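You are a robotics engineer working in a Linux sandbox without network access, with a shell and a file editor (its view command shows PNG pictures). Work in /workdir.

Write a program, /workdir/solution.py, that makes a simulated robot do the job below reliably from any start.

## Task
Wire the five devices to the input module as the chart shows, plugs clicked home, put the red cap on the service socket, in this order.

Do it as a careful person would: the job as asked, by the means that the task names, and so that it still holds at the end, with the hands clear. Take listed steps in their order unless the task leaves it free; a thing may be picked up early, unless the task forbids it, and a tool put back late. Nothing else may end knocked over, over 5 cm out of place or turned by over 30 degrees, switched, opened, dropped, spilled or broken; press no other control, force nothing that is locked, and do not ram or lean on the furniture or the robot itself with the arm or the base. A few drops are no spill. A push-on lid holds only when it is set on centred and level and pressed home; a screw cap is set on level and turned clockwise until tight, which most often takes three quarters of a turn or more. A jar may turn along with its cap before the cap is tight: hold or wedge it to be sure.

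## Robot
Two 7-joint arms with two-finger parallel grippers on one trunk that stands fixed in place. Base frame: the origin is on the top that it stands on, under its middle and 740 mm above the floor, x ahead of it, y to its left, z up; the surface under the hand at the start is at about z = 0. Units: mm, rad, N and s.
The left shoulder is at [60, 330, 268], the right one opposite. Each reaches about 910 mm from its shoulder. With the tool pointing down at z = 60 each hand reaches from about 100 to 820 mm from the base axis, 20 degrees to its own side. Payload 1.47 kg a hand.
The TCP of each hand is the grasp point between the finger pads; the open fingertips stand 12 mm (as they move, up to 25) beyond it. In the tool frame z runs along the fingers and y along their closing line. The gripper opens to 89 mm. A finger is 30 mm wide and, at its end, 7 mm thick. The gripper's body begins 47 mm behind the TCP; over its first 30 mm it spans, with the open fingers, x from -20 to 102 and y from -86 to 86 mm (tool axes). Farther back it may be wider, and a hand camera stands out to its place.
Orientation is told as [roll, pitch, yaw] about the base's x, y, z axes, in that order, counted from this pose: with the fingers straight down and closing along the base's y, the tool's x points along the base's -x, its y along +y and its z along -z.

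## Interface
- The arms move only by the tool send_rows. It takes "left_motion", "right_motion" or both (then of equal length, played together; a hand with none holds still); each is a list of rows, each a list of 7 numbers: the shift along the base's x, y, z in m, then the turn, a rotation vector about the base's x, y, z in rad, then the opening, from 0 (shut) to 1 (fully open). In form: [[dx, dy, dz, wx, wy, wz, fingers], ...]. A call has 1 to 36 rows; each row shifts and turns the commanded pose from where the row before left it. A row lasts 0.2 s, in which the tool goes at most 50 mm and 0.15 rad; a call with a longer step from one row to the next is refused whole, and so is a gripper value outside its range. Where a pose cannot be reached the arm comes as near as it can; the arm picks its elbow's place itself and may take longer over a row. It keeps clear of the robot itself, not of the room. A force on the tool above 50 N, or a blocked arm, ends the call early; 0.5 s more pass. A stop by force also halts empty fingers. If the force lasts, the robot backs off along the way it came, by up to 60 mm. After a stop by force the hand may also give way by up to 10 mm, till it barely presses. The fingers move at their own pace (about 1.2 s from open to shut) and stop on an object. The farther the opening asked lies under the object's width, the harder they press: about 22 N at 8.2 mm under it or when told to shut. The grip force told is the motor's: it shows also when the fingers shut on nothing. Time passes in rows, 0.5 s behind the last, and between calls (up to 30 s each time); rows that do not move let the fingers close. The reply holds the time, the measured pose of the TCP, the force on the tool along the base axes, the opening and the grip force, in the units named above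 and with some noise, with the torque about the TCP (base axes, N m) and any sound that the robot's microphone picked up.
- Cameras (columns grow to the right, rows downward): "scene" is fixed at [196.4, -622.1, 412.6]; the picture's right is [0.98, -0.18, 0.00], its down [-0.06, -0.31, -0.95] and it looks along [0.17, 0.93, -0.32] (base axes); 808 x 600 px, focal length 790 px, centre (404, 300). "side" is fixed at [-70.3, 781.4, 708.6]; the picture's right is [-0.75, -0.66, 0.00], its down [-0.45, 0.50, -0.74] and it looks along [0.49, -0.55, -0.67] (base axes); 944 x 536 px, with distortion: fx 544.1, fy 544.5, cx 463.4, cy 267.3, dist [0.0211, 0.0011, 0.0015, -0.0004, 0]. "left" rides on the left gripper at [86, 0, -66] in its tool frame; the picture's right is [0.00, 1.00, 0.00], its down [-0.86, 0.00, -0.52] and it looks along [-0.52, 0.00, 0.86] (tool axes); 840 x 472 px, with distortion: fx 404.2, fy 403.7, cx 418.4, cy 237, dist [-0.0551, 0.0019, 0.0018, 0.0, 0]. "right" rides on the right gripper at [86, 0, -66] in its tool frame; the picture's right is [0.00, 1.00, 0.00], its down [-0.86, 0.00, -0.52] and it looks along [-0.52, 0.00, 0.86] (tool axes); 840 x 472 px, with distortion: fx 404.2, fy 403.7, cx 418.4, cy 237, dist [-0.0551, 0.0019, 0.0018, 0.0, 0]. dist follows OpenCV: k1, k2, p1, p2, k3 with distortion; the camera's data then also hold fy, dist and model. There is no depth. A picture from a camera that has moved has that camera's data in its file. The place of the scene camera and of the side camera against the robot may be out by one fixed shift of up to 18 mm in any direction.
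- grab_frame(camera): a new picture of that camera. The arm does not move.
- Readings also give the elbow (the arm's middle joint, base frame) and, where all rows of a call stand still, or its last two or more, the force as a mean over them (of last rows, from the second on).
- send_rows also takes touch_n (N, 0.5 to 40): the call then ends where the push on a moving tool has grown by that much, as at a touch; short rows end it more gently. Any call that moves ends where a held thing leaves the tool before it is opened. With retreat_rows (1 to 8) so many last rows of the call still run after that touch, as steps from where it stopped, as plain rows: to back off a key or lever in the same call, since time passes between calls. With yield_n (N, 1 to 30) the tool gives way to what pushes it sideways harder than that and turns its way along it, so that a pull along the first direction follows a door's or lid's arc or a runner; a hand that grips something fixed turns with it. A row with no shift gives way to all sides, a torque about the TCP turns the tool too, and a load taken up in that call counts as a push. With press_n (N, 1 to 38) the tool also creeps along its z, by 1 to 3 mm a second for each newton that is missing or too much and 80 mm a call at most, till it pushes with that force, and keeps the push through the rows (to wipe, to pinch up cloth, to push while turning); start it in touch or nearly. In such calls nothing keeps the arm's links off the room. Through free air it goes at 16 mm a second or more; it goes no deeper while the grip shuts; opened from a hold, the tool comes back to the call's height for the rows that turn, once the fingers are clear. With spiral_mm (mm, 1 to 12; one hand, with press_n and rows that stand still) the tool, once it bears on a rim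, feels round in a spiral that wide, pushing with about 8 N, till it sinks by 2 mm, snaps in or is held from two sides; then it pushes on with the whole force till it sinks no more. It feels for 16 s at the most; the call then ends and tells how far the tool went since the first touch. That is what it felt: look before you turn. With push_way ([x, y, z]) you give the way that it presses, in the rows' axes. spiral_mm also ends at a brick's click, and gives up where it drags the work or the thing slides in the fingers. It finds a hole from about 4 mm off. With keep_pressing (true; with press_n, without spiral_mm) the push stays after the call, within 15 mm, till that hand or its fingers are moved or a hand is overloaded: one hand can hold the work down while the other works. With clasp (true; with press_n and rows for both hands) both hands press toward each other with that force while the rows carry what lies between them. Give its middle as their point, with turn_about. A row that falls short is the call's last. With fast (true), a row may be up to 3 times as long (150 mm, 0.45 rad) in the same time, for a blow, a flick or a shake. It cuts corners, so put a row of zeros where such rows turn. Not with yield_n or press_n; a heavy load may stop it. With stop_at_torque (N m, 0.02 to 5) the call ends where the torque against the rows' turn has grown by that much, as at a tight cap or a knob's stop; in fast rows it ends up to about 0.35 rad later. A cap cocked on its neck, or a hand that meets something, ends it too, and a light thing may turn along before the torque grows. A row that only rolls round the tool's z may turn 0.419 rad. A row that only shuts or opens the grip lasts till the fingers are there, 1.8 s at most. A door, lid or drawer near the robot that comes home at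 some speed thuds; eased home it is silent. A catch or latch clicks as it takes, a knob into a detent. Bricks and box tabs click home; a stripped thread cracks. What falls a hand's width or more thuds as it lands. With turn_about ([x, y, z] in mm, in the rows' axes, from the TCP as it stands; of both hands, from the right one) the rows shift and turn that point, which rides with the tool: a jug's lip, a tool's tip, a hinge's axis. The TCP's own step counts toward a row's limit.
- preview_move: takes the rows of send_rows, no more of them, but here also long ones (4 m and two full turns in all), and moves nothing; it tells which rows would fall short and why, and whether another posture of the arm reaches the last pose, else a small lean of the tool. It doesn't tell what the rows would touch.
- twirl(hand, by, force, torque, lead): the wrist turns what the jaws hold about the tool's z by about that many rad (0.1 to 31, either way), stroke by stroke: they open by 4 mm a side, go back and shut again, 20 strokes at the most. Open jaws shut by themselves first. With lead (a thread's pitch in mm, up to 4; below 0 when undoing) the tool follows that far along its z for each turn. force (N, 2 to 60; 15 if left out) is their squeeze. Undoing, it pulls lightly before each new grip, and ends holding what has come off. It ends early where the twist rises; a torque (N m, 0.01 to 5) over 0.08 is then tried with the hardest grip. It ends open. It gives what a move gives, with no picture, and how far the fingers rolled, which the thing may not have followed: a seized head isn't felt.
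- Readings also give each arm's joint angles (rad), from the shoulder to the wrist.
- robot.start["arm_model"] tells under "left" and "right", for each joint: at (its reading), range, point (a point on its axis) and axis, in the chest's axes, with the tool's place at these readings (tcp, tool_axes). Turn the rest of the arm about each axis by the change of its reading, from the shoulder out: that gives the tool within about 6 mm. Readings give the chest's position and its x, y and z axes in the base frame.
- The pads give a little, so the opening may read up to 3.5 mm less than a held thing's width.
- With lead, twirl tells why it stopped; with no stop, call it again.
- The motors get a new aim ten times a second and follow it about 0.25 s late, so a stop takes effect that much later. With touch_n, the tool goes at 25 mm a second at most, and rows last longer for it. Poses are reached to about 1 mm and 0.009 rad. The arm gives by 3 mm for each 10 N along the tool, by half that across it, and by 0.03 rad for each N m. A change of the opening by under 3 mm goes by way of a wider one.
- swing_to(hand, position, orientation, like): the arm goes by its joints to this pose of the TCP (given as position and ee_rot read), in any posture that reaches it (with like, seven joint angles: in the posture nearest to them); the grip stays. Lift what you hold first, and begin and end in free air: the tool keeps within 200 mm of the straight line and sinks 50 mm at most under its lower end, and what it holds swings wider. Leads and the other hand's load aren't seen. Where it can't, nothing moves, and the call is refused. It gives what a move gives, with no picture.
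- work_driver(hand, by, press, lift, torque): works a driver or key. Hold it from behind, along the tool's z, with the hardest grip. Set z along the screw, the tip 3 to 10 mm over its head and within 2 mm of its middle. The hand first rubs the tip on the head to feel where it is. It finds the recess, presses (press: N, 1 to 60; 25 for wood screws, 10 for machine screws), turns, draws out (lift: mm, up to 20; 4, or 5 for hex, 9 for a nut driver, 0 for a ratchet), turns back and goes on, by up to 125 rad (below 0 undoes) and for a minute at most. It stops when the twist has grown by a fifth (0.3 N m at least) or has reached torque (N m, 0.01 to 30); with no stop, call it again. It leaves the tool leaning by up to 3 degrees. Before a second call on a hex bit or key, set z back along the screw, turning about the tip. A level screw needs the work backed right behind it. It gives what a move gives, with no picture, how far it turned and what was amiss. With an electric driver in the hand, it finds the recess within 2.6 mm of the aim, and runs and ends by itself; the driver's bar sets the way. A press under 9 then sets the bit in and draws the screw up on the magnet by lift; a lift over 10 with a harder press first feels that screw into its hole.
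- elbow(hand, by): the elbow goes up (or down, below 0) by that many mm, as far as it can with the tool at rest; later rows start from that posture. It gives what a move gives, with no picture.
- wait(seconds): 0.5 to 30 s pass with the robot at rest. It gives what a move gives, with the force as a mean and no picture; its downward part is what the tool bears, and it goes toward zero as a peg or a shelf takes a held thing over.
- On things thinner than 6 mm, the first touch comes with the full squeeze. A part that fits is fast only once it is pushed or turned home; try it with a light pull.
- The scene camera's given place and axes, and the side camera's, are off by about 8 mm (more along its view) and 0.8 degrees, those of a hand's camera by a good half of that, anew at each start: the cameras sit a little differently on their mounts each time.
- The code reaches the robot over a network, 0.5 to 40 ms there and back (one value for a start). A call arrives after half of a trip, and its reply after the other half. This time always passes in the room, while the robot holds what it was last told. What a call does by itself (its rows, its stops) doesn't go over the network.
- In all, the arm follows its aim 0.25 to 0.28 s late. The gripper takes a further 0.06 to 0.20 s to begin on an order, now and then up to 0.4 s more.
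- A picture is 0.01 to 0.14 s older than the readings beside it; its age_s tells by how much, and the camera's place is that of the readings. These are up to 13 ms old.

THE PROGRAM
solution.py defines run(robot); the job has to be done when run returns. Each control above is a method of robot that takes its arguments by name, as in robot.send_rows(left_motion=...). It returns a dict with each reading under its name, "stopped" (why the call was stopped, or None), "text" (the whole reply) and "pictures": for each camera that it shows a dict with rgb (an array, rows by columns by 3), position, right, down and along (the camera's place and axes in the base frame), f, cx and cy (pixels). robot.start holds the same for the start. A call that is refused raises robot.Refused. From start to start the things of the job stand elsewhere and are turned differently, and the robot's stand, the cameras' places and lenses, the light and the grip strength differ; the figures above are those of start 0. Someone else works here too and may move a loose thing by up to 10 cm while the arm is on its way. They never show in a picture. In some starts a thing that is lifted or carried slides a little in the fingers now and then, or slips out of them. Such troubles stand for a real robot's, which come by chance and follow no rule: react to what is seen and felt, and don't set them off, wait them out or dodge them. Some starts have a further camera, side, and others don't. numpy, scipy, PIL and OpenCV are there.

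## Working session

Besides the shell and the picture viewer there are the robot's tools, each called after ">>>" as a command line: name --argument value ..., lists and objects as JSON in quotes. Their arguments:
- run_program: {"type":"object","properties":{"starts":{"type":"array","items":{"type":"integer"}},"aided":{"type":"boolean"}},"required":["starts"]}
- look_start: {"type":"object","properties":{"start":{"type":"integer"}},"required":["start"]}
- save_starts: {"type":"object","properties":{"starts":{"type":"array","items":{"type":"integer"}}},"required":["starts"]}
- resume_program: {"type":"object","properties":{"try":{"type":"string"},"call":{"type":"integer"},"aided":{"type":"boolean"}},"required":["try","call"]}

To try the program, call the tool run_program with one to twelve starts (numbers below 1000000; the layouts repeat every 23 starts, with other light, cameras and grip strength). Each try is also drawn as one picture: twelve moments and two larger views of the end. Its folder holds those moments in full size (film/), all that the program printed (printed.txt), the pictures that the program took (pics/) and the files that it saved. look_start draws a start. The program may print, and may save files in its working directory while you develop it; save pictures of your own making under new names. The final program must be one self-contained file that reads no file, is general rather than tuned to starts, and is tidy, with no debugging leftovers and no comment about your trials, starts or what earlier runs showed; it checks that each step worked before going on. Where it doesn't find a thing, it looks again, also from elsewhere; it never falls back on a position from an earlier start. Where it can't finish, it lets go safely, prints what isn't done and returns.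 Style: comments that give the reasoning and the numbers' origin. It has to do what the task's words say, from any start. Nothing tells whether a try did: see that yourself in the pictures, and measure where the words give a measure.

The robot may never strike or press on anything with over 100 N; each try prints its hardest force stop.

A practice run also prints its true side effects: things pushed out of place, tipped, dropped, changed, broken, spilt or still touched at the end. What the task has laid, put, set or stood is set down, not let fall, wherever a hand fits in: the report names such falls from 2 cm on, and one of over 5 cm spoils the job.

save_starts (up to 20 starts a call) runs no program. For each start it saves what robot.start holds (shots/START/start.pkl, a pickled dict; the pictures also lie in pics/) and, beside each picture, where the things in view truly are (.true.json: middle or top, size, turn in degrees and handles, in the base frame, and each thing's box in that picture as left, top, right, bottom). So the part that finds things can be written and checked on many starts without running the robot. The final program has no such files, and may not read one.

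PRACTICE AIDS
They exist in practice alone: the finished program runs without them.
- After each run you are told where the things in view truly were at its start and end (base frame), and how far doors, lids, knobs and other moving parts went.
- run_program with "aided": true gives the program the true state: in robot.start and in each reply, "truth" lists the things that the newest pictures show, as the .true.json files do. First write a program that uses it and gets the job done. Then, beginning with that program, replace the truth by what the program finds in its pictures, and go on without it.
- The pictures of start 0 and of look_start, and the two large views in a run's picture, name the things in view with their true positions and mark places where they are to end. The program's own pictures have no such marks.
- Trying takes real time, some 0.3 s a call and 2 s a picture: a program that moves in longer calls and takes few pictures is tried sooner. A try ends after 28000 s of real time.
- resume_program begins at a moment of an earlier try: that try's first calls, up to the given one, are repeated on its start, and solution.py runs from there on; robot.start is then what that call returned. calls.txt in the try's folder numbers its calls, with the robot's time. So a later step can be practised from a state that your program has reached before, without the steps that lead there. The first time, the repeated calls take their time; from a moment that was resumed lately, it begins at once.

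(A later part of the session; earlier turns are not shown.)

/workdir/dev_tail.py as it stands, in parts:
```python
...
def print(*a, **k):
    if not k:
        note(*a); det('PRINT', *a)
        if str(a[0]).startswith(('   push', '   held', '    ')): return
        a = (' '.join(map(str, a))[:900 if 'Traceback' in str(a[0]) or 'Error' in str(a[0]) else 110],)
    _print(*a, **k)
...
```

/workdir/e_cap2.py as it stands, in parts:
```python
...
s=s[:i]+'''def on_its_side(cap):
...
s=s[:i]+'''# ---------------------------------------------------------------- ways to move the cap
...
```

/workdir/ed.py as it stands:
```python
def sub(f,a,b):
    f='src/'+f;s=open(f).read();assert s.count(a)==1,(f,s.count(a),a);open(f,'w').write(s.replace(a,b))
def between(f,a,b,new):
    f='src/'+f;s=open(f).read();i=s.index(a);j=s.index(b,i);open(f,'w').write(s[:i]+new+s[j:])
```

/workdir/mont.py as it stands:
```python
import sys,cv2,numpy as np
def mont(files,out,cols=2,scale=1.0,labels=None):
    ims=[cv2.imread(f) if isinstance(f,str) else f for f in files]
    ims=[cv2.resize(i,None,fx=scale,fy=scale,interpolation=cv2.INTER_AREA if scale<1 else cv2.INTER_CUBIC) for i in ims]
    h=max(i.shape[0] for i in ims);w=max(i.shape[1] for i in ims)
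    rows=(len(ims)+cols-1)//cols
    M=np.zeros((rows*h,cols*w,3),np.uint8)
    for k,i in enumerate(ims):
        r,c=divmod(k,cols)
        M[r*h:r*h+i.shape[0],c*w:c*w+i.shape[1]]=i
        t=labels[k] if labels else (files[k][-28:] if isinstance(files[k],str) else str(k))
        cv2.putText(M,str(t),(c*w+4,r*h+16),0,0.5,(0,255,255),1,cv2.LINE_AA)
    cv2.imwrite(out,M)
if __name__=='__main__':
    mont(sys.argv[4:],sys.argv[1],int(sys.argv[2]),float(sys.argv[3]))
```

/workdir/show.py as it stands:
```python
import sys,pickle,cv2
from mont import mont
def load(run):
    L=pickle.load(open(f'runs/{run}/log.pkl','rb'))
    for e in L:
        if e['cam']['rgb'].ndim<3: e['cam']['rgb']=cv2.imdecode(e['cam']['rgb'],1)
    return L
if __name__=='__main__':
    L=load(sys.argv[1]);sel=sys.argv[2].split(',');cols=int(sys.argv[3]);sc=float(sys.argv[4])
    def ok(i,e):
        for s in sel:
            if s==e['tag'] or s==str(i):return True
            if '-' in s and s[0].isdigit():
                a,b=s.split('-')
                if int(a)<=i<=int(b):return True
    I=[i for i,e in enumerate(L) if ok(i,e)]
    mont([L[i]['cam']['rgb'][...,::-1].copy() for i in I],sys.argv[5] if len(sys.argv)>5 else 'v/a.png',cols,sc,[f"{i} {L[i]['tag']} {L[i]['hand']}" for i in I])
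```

```bash
cd /workdir && grep -v "nowhere\|stock 0" runs/036_start1007/sum.txt | cut -c1-170 | tail -12; python3 show.py 036_start1007 82,83,85,86,87,88 2 0.8; python3 - <<'E'
import pickle
L=pickle.load(open('/workdir/runs/036_start1007/log.pkl','rb'))
for k in (83,85,86,87): print(k,[t for t in L[k]['truth'] if 'plug' not in str(t) and 'lead' not in str(t)])
E
```

```text
504s #63 li orange X2 (-85,32,9 h46 p-3 s0.86)  pur-8
   DRAW worth 11.0 -> (-125,-8,9 h46 p-3 s0.86) 
539s #65 ri orange X2 (-130,-8,9 h44 p-4 s0.97) HOOKED 
578s #69 ri black CAMERA (-80,-222,8 h-32 p-3 s0.92)  blu52
639s #79 ro cap (5,-406,7 h0 p90 s0.94) t12 h45 cost 2.1
   cap left (-20,-425,8 h0 p90 s0.00) t-0 h0
676s #82 ri cap (-22,-426,8 h0 p90 s0.89) t-0 h-0 cost 0.2
    709.7 put_down ['heard: thud']
   cap left (-20,-460,8 h0 p90 s0.00) t0 h0
Setback: the cap does not go on.
Setback: the cap is no longer where it was.
Not done: the cap on the service socket.
83 [{'name': 'service socket', 'centre': [452.0, 0.0, 90.0], 'size': [12.0, 12.0, 10.0], 'yaw': -90.0, 'tilt': 0, 'foot_top_z': [85.0, 95.0]}]
85 [{'name': 'service socket', 'centre': [452.0, 0.0, 90.0], 'size': [12.0, 12.0, 10.0], 'yaw': -90.0, 'tilt': 0, 'foot_top_z': [85.0, 95.0]}]
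86 [{'name': 'service socket', 'centre': [452.0, 0.0, 90.0], 'size': [12.0, 12.0, 10.0], 'yaw': -90.0, 'tilt': 0, 'foot_top_z': [85.0, 95.0]}]
87 [{'name': 'service socket', 'centre': [452.0, 0.0, 90.0], 'size': [12.0, 12.0, 10.0], 'yaw': -90.0, 'tilt': 0, 'foot_top_z': [85.0, 95.0]}]
```

View /workdir/v/a.png

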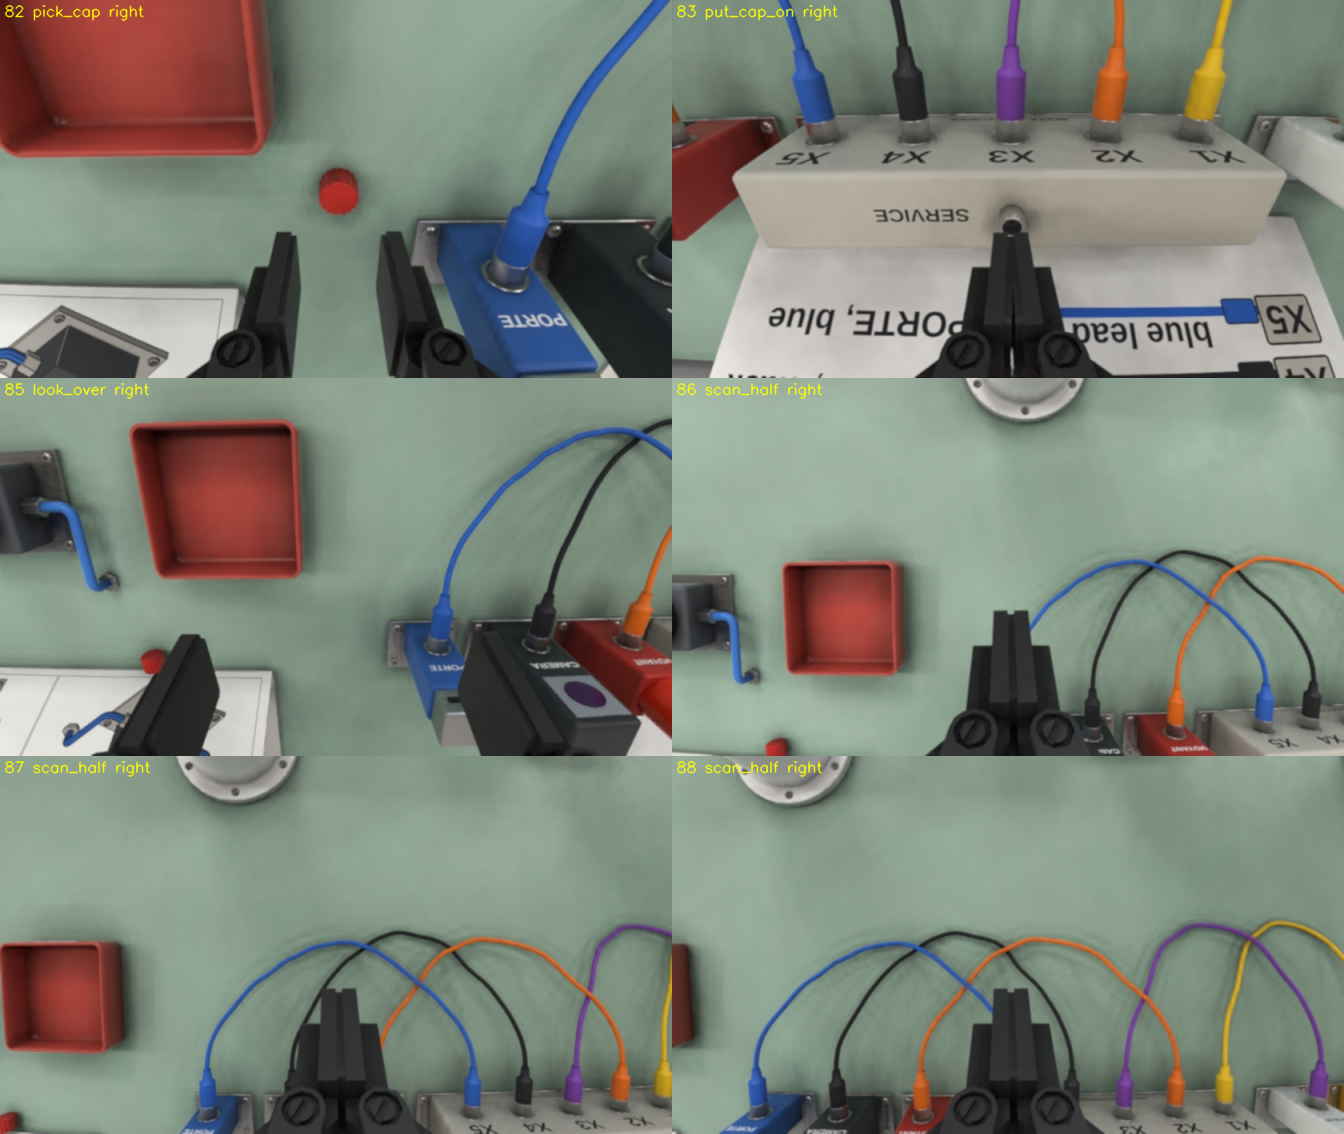

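```bash
cd /workdir && python3 - <<'E'
import glob,re,collections
tot=0; slips=collections.Counter(); capcar=collections.Counter()
for d in sorted(glob.glob('runs/0*')):
    try: T=open(d+'/detail.txt').read().split('\n')
    except: continue
    if not any('>> put_cap_on' in l or '>> pick_cap' in l for l in T): continue
    tot+=1; ctx=None; s=[]; ncap=0; npl=0
    for i,l in enumerate(T):
        if l.startswith('>> pick_cap'): ctx='cap'; ncap+=1; s.append('c')
        elif l.startswith('>> pick'): ctx='plug'; npl+=1; s.append('p')
        elif l.startswith('>> draw_out'): ctx='draw'
        if 'left the tool' in l and not l.startswith('PRINT'): s.append('!' if ctx!='draw' else '(d)'); slips[ctx]+=1
    if '!' in s: print(d[5:],''.join(s)); capcar['cap']+=ncap; capcar['plug']+=npl
print(tot,slips,capcar)
E
```

```text
011_start4 cppp!pppppppppc
013_start1 pppp!pppppppcccccc
013_start10 cpppp!pppppppppppppp!ppppppp
017_start15 ppppppppppppp!ppcccccc
017_start19 pp!pppppppppc
018_start2 cpppppppppp!pc
020_start18 ppppp!pppppppcc
020_start20 pppppppp!ppppc
023_start33 cpp!pppppppp!ppppc
023_start41 ppppppppppp!pcc
024_start28 cpppp!ppppp!pppc
024_start30 cpppppp!p!pppppppc
024_start40 cpppppp!pppp!ppc
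035_start106 pppppppp!pppc
036_start1007 pp!pppp!pp!pppppcc
91 Counter({'plug': 22}) Counter({'plug': 197, 'cap': 34})
```

```bash
cd /workdir && cat e_cap2.py | head -70; grep -n "Setback\|cap" runs/036_start1026/sum.txt | cut -c1-150; grep -B12 -A14 "PRINT Setback: the left arm fell short" runs/036_start1026/detail.txt | cut -c1-330
```

```text
from ed import *
f='src/30_find.py';s=open(f).read();i=s.index('def closed_end_up(views, cap):')
s=s[:i]+'''def on_its_side(cap):
    return abs(cap.pitch) < 45


def tell_ends(views, cap):
    """The same cap with its axis toward the closed end."""
    view = max(views, key=lambda view: abs(unit(view.eye - cap.centre) @ cap.axis) * view.shows(cap.centre))
    near = cap.axis * np.sign((view.eye - cap.centre) @ cap.axis)
    first = unit(np.cross(near, (0.5, 0.5, 0.7)))
    angles = np.radians(np.arange(0, 360, 15))[:, None]
    around = np.cos(angles) * first + np.sin(angles) * np.cross(near, first)
    inside, rim = (np.median(view.sample(view.grey, cap.centre + CAP_HEIGHT / 2 * near + radius * around))
                   for radius in (4.5, 7.6))
    # The closed end is evenly lit, while the hollow has 0.5 to 0.8 of its rim's brightness.
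    return Plug(cap.centre, near if inside > 0.87 * rim else -near, cap.score)


def find_cap(views):
    """The cap on the bench, or None: a red spot with no more red around it, unlike the tray."""
    best = None
    for view in views:
        red = from_above(view, "red", CAP_HEIGHT / 2)
        for row, column in peaks(disc_mean(red, 9) - disc_mean(red, 26), 0.45, 15)[:4]:
            spot = np.array([BENCH_X[row], BENCH_Y[column], CAP_HEIGHT / 2])
            seeing = [other for other in views if other.shows_well(spot)] or [view]
            firm = (0, 0, 0.01 if len(seeing) > 1 else 0.05)
            caps = [fit_cap(seeing, Plug(spot, UP), firm)]
            if 0.35 < caps[0].score < 0.85:  # a middling match: it may lie on its side
                caps += [fit_cap(seeing, Plug(view.slide_to_height(spot, CAP_R), pointing(heading, 0)), firm, UP, 12)
                         for heading in range(0, 180, 45)]
            cap = max(caps, key=lambda cap: cap.score + 0.03 * cap.axis[2])
            if cap.score > (best.score if best else 0.55):
                best = tell_ends(seeing, cap)
    return best
'''
open(f,'w').write(s)

sub('60_grasp.py','''def over_thing(point, tilt, heading, depth):
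    """The pose with the fingertips so far beyond this point, or as near to that as the table allows."""
    pose = aim(*point, tilt, heading)
    pose = pose.moved((depth - fingertip_reach(2 * NUT_R)) * pose.axes[:, 2])
    return pose.moved(min(tip_height(pose), 0) / -pose.axes[2, 2] * pose.axes[:, 2])
''','''def over_thing(point, tilt, heading, depth, floor=0):
    """The pose with the fingertips so far beyond this point, or as near to that as they stay above the floor."""
    pose = aim(*point, tilt, heading)
    pose = pose.moved((depth - fingertip_reach(2 * NUT_R)) * pose.axes[:, 2])
    return pose.moved(min(tip_height(pose) - floor, 0) / -pose.axes[2, 2] * pose.axes[:, 2])
''')
f='src/60_grasp.py';s=open(f).read();i=s.index('def cap_grasp(centre')
s=s[:i]+'''# ---------------------------------------------------------------- ways to move the cap

CAP_GAP = 2 * CAP_R + 12
# A tilted hand reaches past a housing or near its own shoulder, and turns a fallen cap. Beyond
# 32 degrees its camera would come down on the table.
CAP_TILTS = (0, 12, -12, 25, -25, 32, -35, -45)
# Where the cap can wait: beyond the last device, so that no wired cable hangs over it.
CAP_SPOTS = box_corners((-20, -50, -80, -110), SOCKET_Y["PORTE"] - np.array([75, 95, 115]), (CAP_HEIGHT / 2,))


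def cap_grasp(cap, tilt, heading=0):
    """The pads across the cap. Their tips stay 5 mm high: above cables here, above the module in the end.

    A tilted pad comes low at one corner only, so that side takes the cap; for one on its side, lower still.
    """
    low_side = np.sign(tilt) * aim(0, 0, 0, tilt, heading).axes[:, 0]
    return over_thing(cap.centre - 5 * low_side, tilt, heading, 20, 1.5 if tilt and on_its_side(cap) else 5)


8:Setback: the left arm fell short.
14:Setback: no way to take the plug for X1.
31:596s #75 ri cap (-94,-425,8 h0 p90 s0.85) t-0 h-75 cost 2.6
33:All ten plugs are home and the cap is on.
   loose {'yel': '(-140,212,8 h-29 p-0 s0.99) (-98,289,8 h-28 p-1 s0.99)', 'bla': '(-128,-221,8 h-47 p-0 s0.46)', 'blu': '(-95,-274,8 h-34 p-2 s0.88) (-142,-350,7 h-33 p-1 s0.99)'}
   choice ('X1', '(-140,212,8 h-29 p-0 s0.99)', 2)
>> carry_out 271s #39 lo yellow X1 (-140,212,8 h-29 p-0 s0.99)  
>> draw_out 
>> pick 
   l 279.0 [-147.4  216.7   79.4] e [ 1.1 -0.1  0.9] f [0.8 1.  0.5] o 25.1  
   pic 39 pick
   l 281.4 [-147.8  218.1   44.4] e [0.7 1.3 0.9] f [ 0.5 -0.5  0.5] o 25.1 {'touch_n': 4} 
   l 284.8 [-149.9  216.    27. ] e [-1.4 -0.8  0.5] f [ 0.1 -0.3 -0.1] o 25.1 {'touch_n': 4} ['stopped in row 10 (left hand): TOUCH']
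   l 285.9 [-149.9  216.    27.1] e  f [-0.3  0.1  0.6] o 15.7  
>> plug_in 
   l 287.4 [-130.9  175.3   75.8] e [-70.2  75.3  11.2] f [-0.3  0.2 -0.8] o 15.7  ["left hand out of reach, approached as far as the arm can: row 5 (row 5: the arm would meet the robot's body; short by 17.0 mm and 0.07 rad)"]
PRINT Setback: the left arm fell short.
>> recover 
   l 288.3 [-130.9  175.3   76.7] e [0.  0.  0.9] f [-0.1 -0.4 -0.3] o 15.7  
>> put_down 
   l 289.8 [-131.1  175.    41.6] e [-0.2 -0.3  0.1] f [-0.3  0.5  0. ] o 15.7  
   l 291.8 [-129.6  175.1   31.2] e [ 1.3 -0.2  3.7] f [-0.8  0.6  1.1] o 15.7 {'touch_n': 4} ['stopped in row 6 (left hand): TOUCH']
   l 292.9 [-130.6  174.6   30. ] e  f [0.1 0.1 0.8] o 25.7  
   l 294.9 [-145.   175.8   95.2] e [ 1.4 -0.7  0.7] f [ 0.3 -0.4 -0.9] o 25.7  
   l 296.7 [-145.1  175.8   94.9] e  f [ 0.5 -0.4  0.3] o 88.4  
   choice ('RIDEAU', '(-98,289,8 h-28 p-1 s0.99)', 2)
>> bring_arm 
   l 299.6 [-147.7  320.7  330.2] e [2.5 0.2 0.5] f [-0.5  0.4 -0.6] o 88.4  
   posture left ('outward',) 299.6 [-0.74, -0.63, 0.02, 2.31, 0.01, 1.47, 2.42]
>> look_over 
   l 301.3 [-98.3 326.9 174.8] e [-0.5  2.5 -0.2] f [-0.2  0.2 -0.2] o 88.9  
```

```bash
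cd /workdir && wc -l src/*.py dev_tail.py && cat src/10_head.py src/50_hand.py
```

```text
   110 src/10_head.py
   242 src/20_view.py
   301 src/30_find.py
   124 src/40_plan.py
   239 src/50_hand.py
   271 src/60_grasp.py
   662 src/70_job.py
    81 dev_tail.py
  2030 total
"""Wire five devices to the input module as the chart shows, then cap the service socket.

Each hand first finds the row of sockets and calibrates its camera on them. All further work
is done in the station's frame: origin on the table under socket X3, x into the sockets, y to
the left along the row, z up. Units are mm and N; angles are degrees unless they are joints.
"""
import contextlib
import functools
import itertools
from dataclasses import dataclass, field

import cv2
import numpy as np
from scipy.optimize import least_squares
from scipy.spatial.transform import Rotation

# ---------------------------------------------------------------- the job and its parts

# The wiring chart: each lead with its socket on the module and its device.
CHART = {
    "yellow": ("X1", "RIDEAU"),
    "orange": ("X2", "VOYANT"),
    "purple": ("X3", "CAPTEUR"),
    "black": ("X4", "CAMERA"),
    "blue": ("X5", "PORTE"),
}
LEAD_OF = {socket: lead for lead, pair in CHART.items() for socket in pair}

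# The module and the devices are screwed down in one row with their faces flush. Their
# measures were triangulated from hand-camera pictures; where the row stands is found anew.
SOCKET_Y = {"RIDEAU": 290, "CAPTEUR": 200, "X1": 100, "X2": 50, "X3": 0, "X4": -50, "X5": -100,
            "VOYANT": -190, "CAMERA": -270, "PORTE": -350}
SOCKET_Z = 45.0
HOLE_R = 4.6
HOUSINGS = (  # middle y, half width, height; all are about 46 deep
    (290, 18, 208), (200, 17, 119), (0, 131, 87), (-190, 20, 137), (-270, 23, 122), (-350, 17, 110))
HOUSING_DEPTH = 46
FOOT_MARGIN = (4, 15, 4)  # the foot plates: how far they stand out ahead and sideways, their height
SIGN_FOOT, SIGN_SLOPE = (57, -490), 0.6  # a sign beyond the row's end: its near corner, and how it leans back
CAP_HOME = np.array([22.0, 0.0, 93.3])  # the middle of the cap when it is on the service socket
SERVICE_LENGTH = 10.0

# A plug is a solid of revolution. Places along its axis count from its middle toward the nose.
TAIL, NECK, SHOULDER, NUT_FRONT, NOSE = -28.5, -19.5, -15.5, 17.5, 28.5
NOSE_LENGTH = NOSE - NUT_FRONT
TAIL_R, NECK_R, BODY_R, NUT_R, NOSE_R, CABLE_R = 3.3, 4.2, 7.25, 7.5, 4.4, 2.2
CABLE_LENGTH = 355.0
CAP_R, CAP_HEIGHT = 9.3, 15.4

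# Colours, after the table's is scaled to TABLE_RGB: the hue, how far it may stray, and the
# saturation of a pixel that is half plastic and half table, which is where an edge lies.
TABLE_RGB = np.array([0.88, 1.0, 0.86], np.float32)
HUES = {"red": (2, 11, 0.5), "orange": (22, 11, 0.56), "yellow": (46, 13, 0.58),
        "blue": (218, 20, 0.44), "purple": (280, 30, 0.3)}

AHEAD, LEFT, UP = np.eye(3)


class Trouble(Exception):
    """A step did not work out; the caller may try it afresh."""


class OutOfReach(Trouble):
    """An arm stopped short of where it was sent."""


def unit(v):
    return v / np.linalg.norm(v, axis=-1, keepdims=True)


def turn(axis, degrees):
    return Rotation.from_rotvec(np.radians(degrees) * np.asarray(axis, float)).as_matrix()


def ramp(value, zero, one):
    return np.clip((value - zero) / (one - zero), 0, 1)


def socket_point(name):
    return np.array([0.0, SOCKET_Y[name], SOCKET_Z])


@dataclass
class Plug:
    """Where a plug is: its middle and the unit vector toward its nose."""
    centre: np.ndarray
    axis: np.ndarray
    score: float = 0.0
    cable: np.ndarray = None  # points along the cable behind it
    covers: dict = field(default_factory=dict)  # leads that lie over it: how far behind its tail
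    hooked: bool = False  # whether a cable passes over its front

    @property
    def heading(self):
        return np.degrees(np.arctan2(self.axis[1], self.axis[0]))

    @property
    def pitch(self):
        """Above zero with the nose up."""
        return np.degrees(np.arcsin(self.axis[2]))

    def at(self, s):
        return self.centre + s * self.axis


def seated(socket):
    """A plug that is home has its nut against the face."""
    return Plug(socket_point(socket) - NUT_FRONT * AHEAD, AHEAD)


# ---------------------------------------------------------------- the hands

FULL_GAP = 88.7
TOOL_DOWN = np.diag([-1.0, 1.0, -1.0])  # the tool's axes where its orientation reads zero
TRAVEL_Z = 175.0  # before the station nothing but the arms is nearly this high

# The last joint cannot pass the place where the hand heads the way of the forearm. So an arm has
# two postures, with the elbow outside or inside the hand, and changes between them by a swing.
# Each has: joint angles (the same for both arms), a resting place and the span of y that it serves
# well, both in the base frame with y counted toward the arm's own side.
POSTURES = {
    "inward": ((0.9, -0.99, -0.62, 2.31, -0.51, 1.7, -2.69), (330, 380, 330), (-130, 380)),
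    "outward": ((-0.95, -0.66, 0.16, 2.31, 0.1, 1.48, 2.32), (280, 520, 330), (330, 620)),
}
# The elbow is folded as far as it goes when the wrist, 247 mm behind the TCP in the arm's model, is
# 215 mm from the shoulder. To come nearer still, the arm drops its elbow toward the table.
LEFT_SHOULDER, WRIST_BEHIND, LEAST_FOLD = np.array([60.0, 330, 268]), 247.0, 212.0


@dataclass
class Pose:
    """The TCP and the tool's axes, as columns."""
    tcp: np.ndarray
    axes: np.ndarray

    def moved(self, shift):
        return Pose(self.tcp + shift, self.axes)

    def at_height(self, z):
        return self.moved((z - self.tcp[2]) * UP)

    def to_tool(self, thing):
        return Plug((thing.centre - self.tcp) @ self.axes, thing.axis @ self.axes)

    def from_tool(self, thing):
        return Plug(self.tcp + self.axes @ thing.centre, self.axes @ thing.axis)


def aim(x, y, z, tilt=0, heading=0, roll=0):
    """A pose with the camera behind the fingers; with a tilt these point ahead as well as down."""
    return Pose(np.array([x, y, z], float), turn(UP, heading) @ turn(AHEAD, roll) @ turn(LEFT, -tilt) @ TOOL_DOWN)


def heard(reply, sound):
    """How often the microphone picked up this sound during a call."""
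    return sum(line.count(sound) for line in reply["text"].splitlines() if line.startswith("heard"))


class Hand:
    """One arm with its gripper and camera, addressed in the station's frame."""

    def __init__(self, robot, name):
        self.robot, self.name = robot, name
        self.side = 1 if name == "left" else -1
        self.reply = robot.start
        self.gap = FULL_GAP
        self.calibration = np.zeros(10)
        self.miss = np.zeros(3)  # by how much the last move missed its end
        self.pops = []  # where the hand was when a latch was heard to let go

    def call(self, control, **arguments):
        """Use a control of the robot, keep its readings and listen for latches."""
        self.reply = getattr(self.robot, control)(**arguments)
        self.pops += [self.pose.tcp] * heard(self.reply, "pop")
        return self.reply

    def reading(self, what):
        return np.array(self.reply[f"{self.name}_{what}"], float)

    @property
    def to_base(self):
        return turn(UP, self.calibration[9])

    def from_base(self, pose):
        return Pose((pose.tcp - self.calibration[6:9]) @ self.to_base, self.to_base.T @ pose.axes)

    @property
    def pose(self):
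        axes = Rotation.from_euler("xyz", self.reading("ee_rot")).as_matrix() @ TOOL_DOWN
        return self.from_base(Pose(self.reading("position"), axes))

    @property
    def force(self):
        return self.reading("wrist_force") @ self.to_base

    @property
    def posture(self):
        return "inward" if self.reading("joint angles")[6] < 0 else "outward"

    def holds(self, width):
        """Whether the shut fingers stand as they do on a thing of this width."""
        return width - 2 < self.reading("opening") < width + 2.5

    def between_pads(self, thing):
        """A thing that the fingers have just shut on, in the tool's frame; the pads have lined it up."""
        grip = self.pose.to_tool(thing)
        return Plug(grip.centre * (1, 0, 1), unit(grip.axis * (1, 0, 1)))

    def own_side(self, y):
        """A y of the station as the distance from the robot's middle toward this arm's side."""
        return self.side * (y + self.calibration[7])

    def rows(self, way, step, swing):
        """Rows from the measured pose through the way's poses; so errors do not add up.

        Half of a miss is play in the joints, which the next move takes up by itself.
        """
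        rows, here = [], self.pose.moved(-self.miss / 2)
        for there in way:
            shift = self.to_base @ (there.tcp - here.tcp)
            spin = self.to_base @ Rotation.from_matrix(there.axes @ here.axes.T).as_rotvec()
            count = int(max(np.linalg.norm(shift) / step, np.linalg.norm(spin) / swing)) + 1
            rows += [[*(shift / count / 1000).tolist(), *(spin / count).tolist(), self.gap / FULL_GAP]] * count
            here = there
        return rows

    def fold(self, *way):
        """The least distance of the wrist from its shoulder on the way through these poses."""
        wrists = np.array([pose.tcp - WRIST_BEHIND * pose.axes[:, 2] for pose in (*way, way[-1])])
        between = np.linspace(wrists[:-1], wrists[1:], 12) @ self.to_base.T + self.calibration[6:9]
        return np.linalg.norm(between - LEFT_SHOULDER * (1, self.side, 1), axis=2).min()

    def reaches(self, *way):
        if self.fold(*way) < LEAST_FOLD:
            return False
        preview = self.robot.preview_move(**{f"{self.name}_motion": self.rows(way, 1000, 4)})
        return "fall short" not in preview["text"]

    def move(self, *way, gap=None, step=45, settle=2, **feel):
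        """Go through these poses, then stand still for some rows. Only a touch may end it early.

        A long move misses its end by some 1.5 mm in each direction, a short one by half of that.
        """
        if way and self.fold(self.pose, *way) < min(LEAST_FOLD - 10, self.fold(self.pose) - 2):
            raise OutOfReach(f"the {self.name} hand would come too near its shoulder")
        if gap is not None:
            self.gap = gap
        rows = self.rows(way, step, 0.14) + [[0] * 6 + [self.gap / FULL_GAP]] * settle
        self.miss = np.zeros(3)
        for first in range(0, len(rows), 36):
            stopped = self.call("send_rows", **{f"{self.name}_motion": rows[first:first + 36]}, **feel)["stopped"]
            if stopped and feel and "passed its limit" not in stopped and "left the tool" not in stopped:
                break
            if stopped:
                raise Trouble(stopped)
        if way:
            miss = self.pose.tcp - way[-1].tcp
            if "out of reach" in self.reply["text"] and np.linalg.norm(miss) > 4:
                raise OutOfReach(f"the {self.name} arm fell short")
            if settle and not stopped:
                self.miss = np.clip(miss, -4, 4)
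        return self.reply

    def travel(self, goal, **options):
        """Go to a pose by way of the travelling height."""
        here = self.pose
        if np.linalg.norm(goal.tcp[:2] - here.tcp[:2]) < 40:
            return self.move(goal, **options)
        way = [pose.at_height(TRAVEL_Z) for pose in (here, goal) if pose.tcp[2] < TRAVEL_Z - 10]
        return self.move(*way, goal, **options)

    def resting_place(self, posture):
        x, y, z = POSTURES[posture][1]
        return aim(x, self.side * y, z)

    def swing(self, posture):
        self.miss = np.zeros(3)
        self.call("swing_to", hand=self.name, position=self.resting_place(posture).tcp.tolist(),
                  orientation=[0, 0, 0], like=list(POSTURES[posture][0]))

    def park(self):
        place = self.from_base(self.resting_place(self.posture))
        if np.linalg.norm(self.pose.tcp - place.tcp) > 20:
            try:
                self.travel(place, settle=0)
            except OutOfReach:
                # A swing may stray by 200 mm and sink by 50, so it starts above the tallest device.
                with contextlib.suppress(OutOfReach):
                    self.move(self.pose.at_height(place.tcp[2]), settle=0)
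                self.swing(self.posture)

    def take_posture(self, posture):
        """Park with this posture's very joint angles; the elbow drifts in use, up to the joints' ends."""
        self.park()
        if np.abs(self.reading("joint angles") - POSTURES[posture][0]).max() > 0.25:
            self.swing(posture)

    def look(self):
        picture = self.robot.grab_frame(camera=self.name)["pictures"][self.name]
        return View(picture, float(self.reading("opening")), self.calibration)

    def look_down(self, x, ys, z=TRAVEL_Z, tilt=-18, gap=FULL_GAP):
        """Pictures of the bench from above these places, or from as near as the posture allows."""
        low, high = POSTURES[self.posture][2]
        own = self.own_side(np.array(ys, float))
        # Closer than 300 mm ahead of the base the wrist meets its own shoulder, and nearer than
        # 75 mm to the faces the gripper's back would stand over the tallest device.
        x = np.clip(x, -130, -75)
        ys = np.array(ys) + self.side * (max(low - 70 - own.min(), 0) + min(high + 50 - own.max(), 0))
        views = []
        for y in sorted(ys, key=lambda y: abs(y - self.pose.tcp[1])):
            with contextlib.suppress(OutOfReach):
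                self.travel(aim(x, y, z, tilt), gap=gap)
            views.append(self.look())
        return views

    def calibrate(self, station):
        """Find the sockets, given a rough place of the station, and fit the camera's mount to them.

        Turning and tilting the hand between the pictures tells the mount's errors from the station's.
        """
        self.calibration[6:10] = station
        middle = self.side * np.clip(self.own_side(self.side * 60), -30, 170) - station[1]
        for x, aside, z in ((-160, 0, 200), (-150, -110, 220), (-150, 110, 220), (-130, -220, 260)):
            self.travel(aim(x, middle + self.side * aside, z, 22), gap=0)
            view = self.look()
            row = match_socket_row(view)
            if row:
                break
        else:
            raise Trouble(f"the {self.name} camera does not find the sockets")
        self.calibration[6:9] += self.to_base @ row[0]
        self.calibration[9] += row[1]
        view.place(self.calibration)
        sightings = [sight_sockets(view, 12)]
        self.calibration, error = adjust(self.calibration, sightings)
        middle = self.side * np.clip(self.own_side(self.side * 40), -30, 190) - self.calibration[7]
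        for x, aside, z, *angles in ((-115, -60, 115, 30, 25, 0), (-115, 60, 115, 30, -25, 0),
                                     (-85, 25, 90, 22, 0, 0), (-80, -25, TRAVEL_Z, -10, 0, 12 * self.side)):
            pose = aim(x, middle + aside, z, *angles)
            if self.reaches(pose):
                with contextlib.suppress(OutOfReach):
                    self.move(pose)
                sightings.append(sight_sockets(self.look(), 12 if len(sightings) < 3 else 6))
                self.calibration, error = adjust(self.calibration, sightings)
        if sum(len(points) for _, points, _ in sightings) < 15 or error > 0.8:
            raise Trouble(f"the {self.name} camera could not be calibrated")
```

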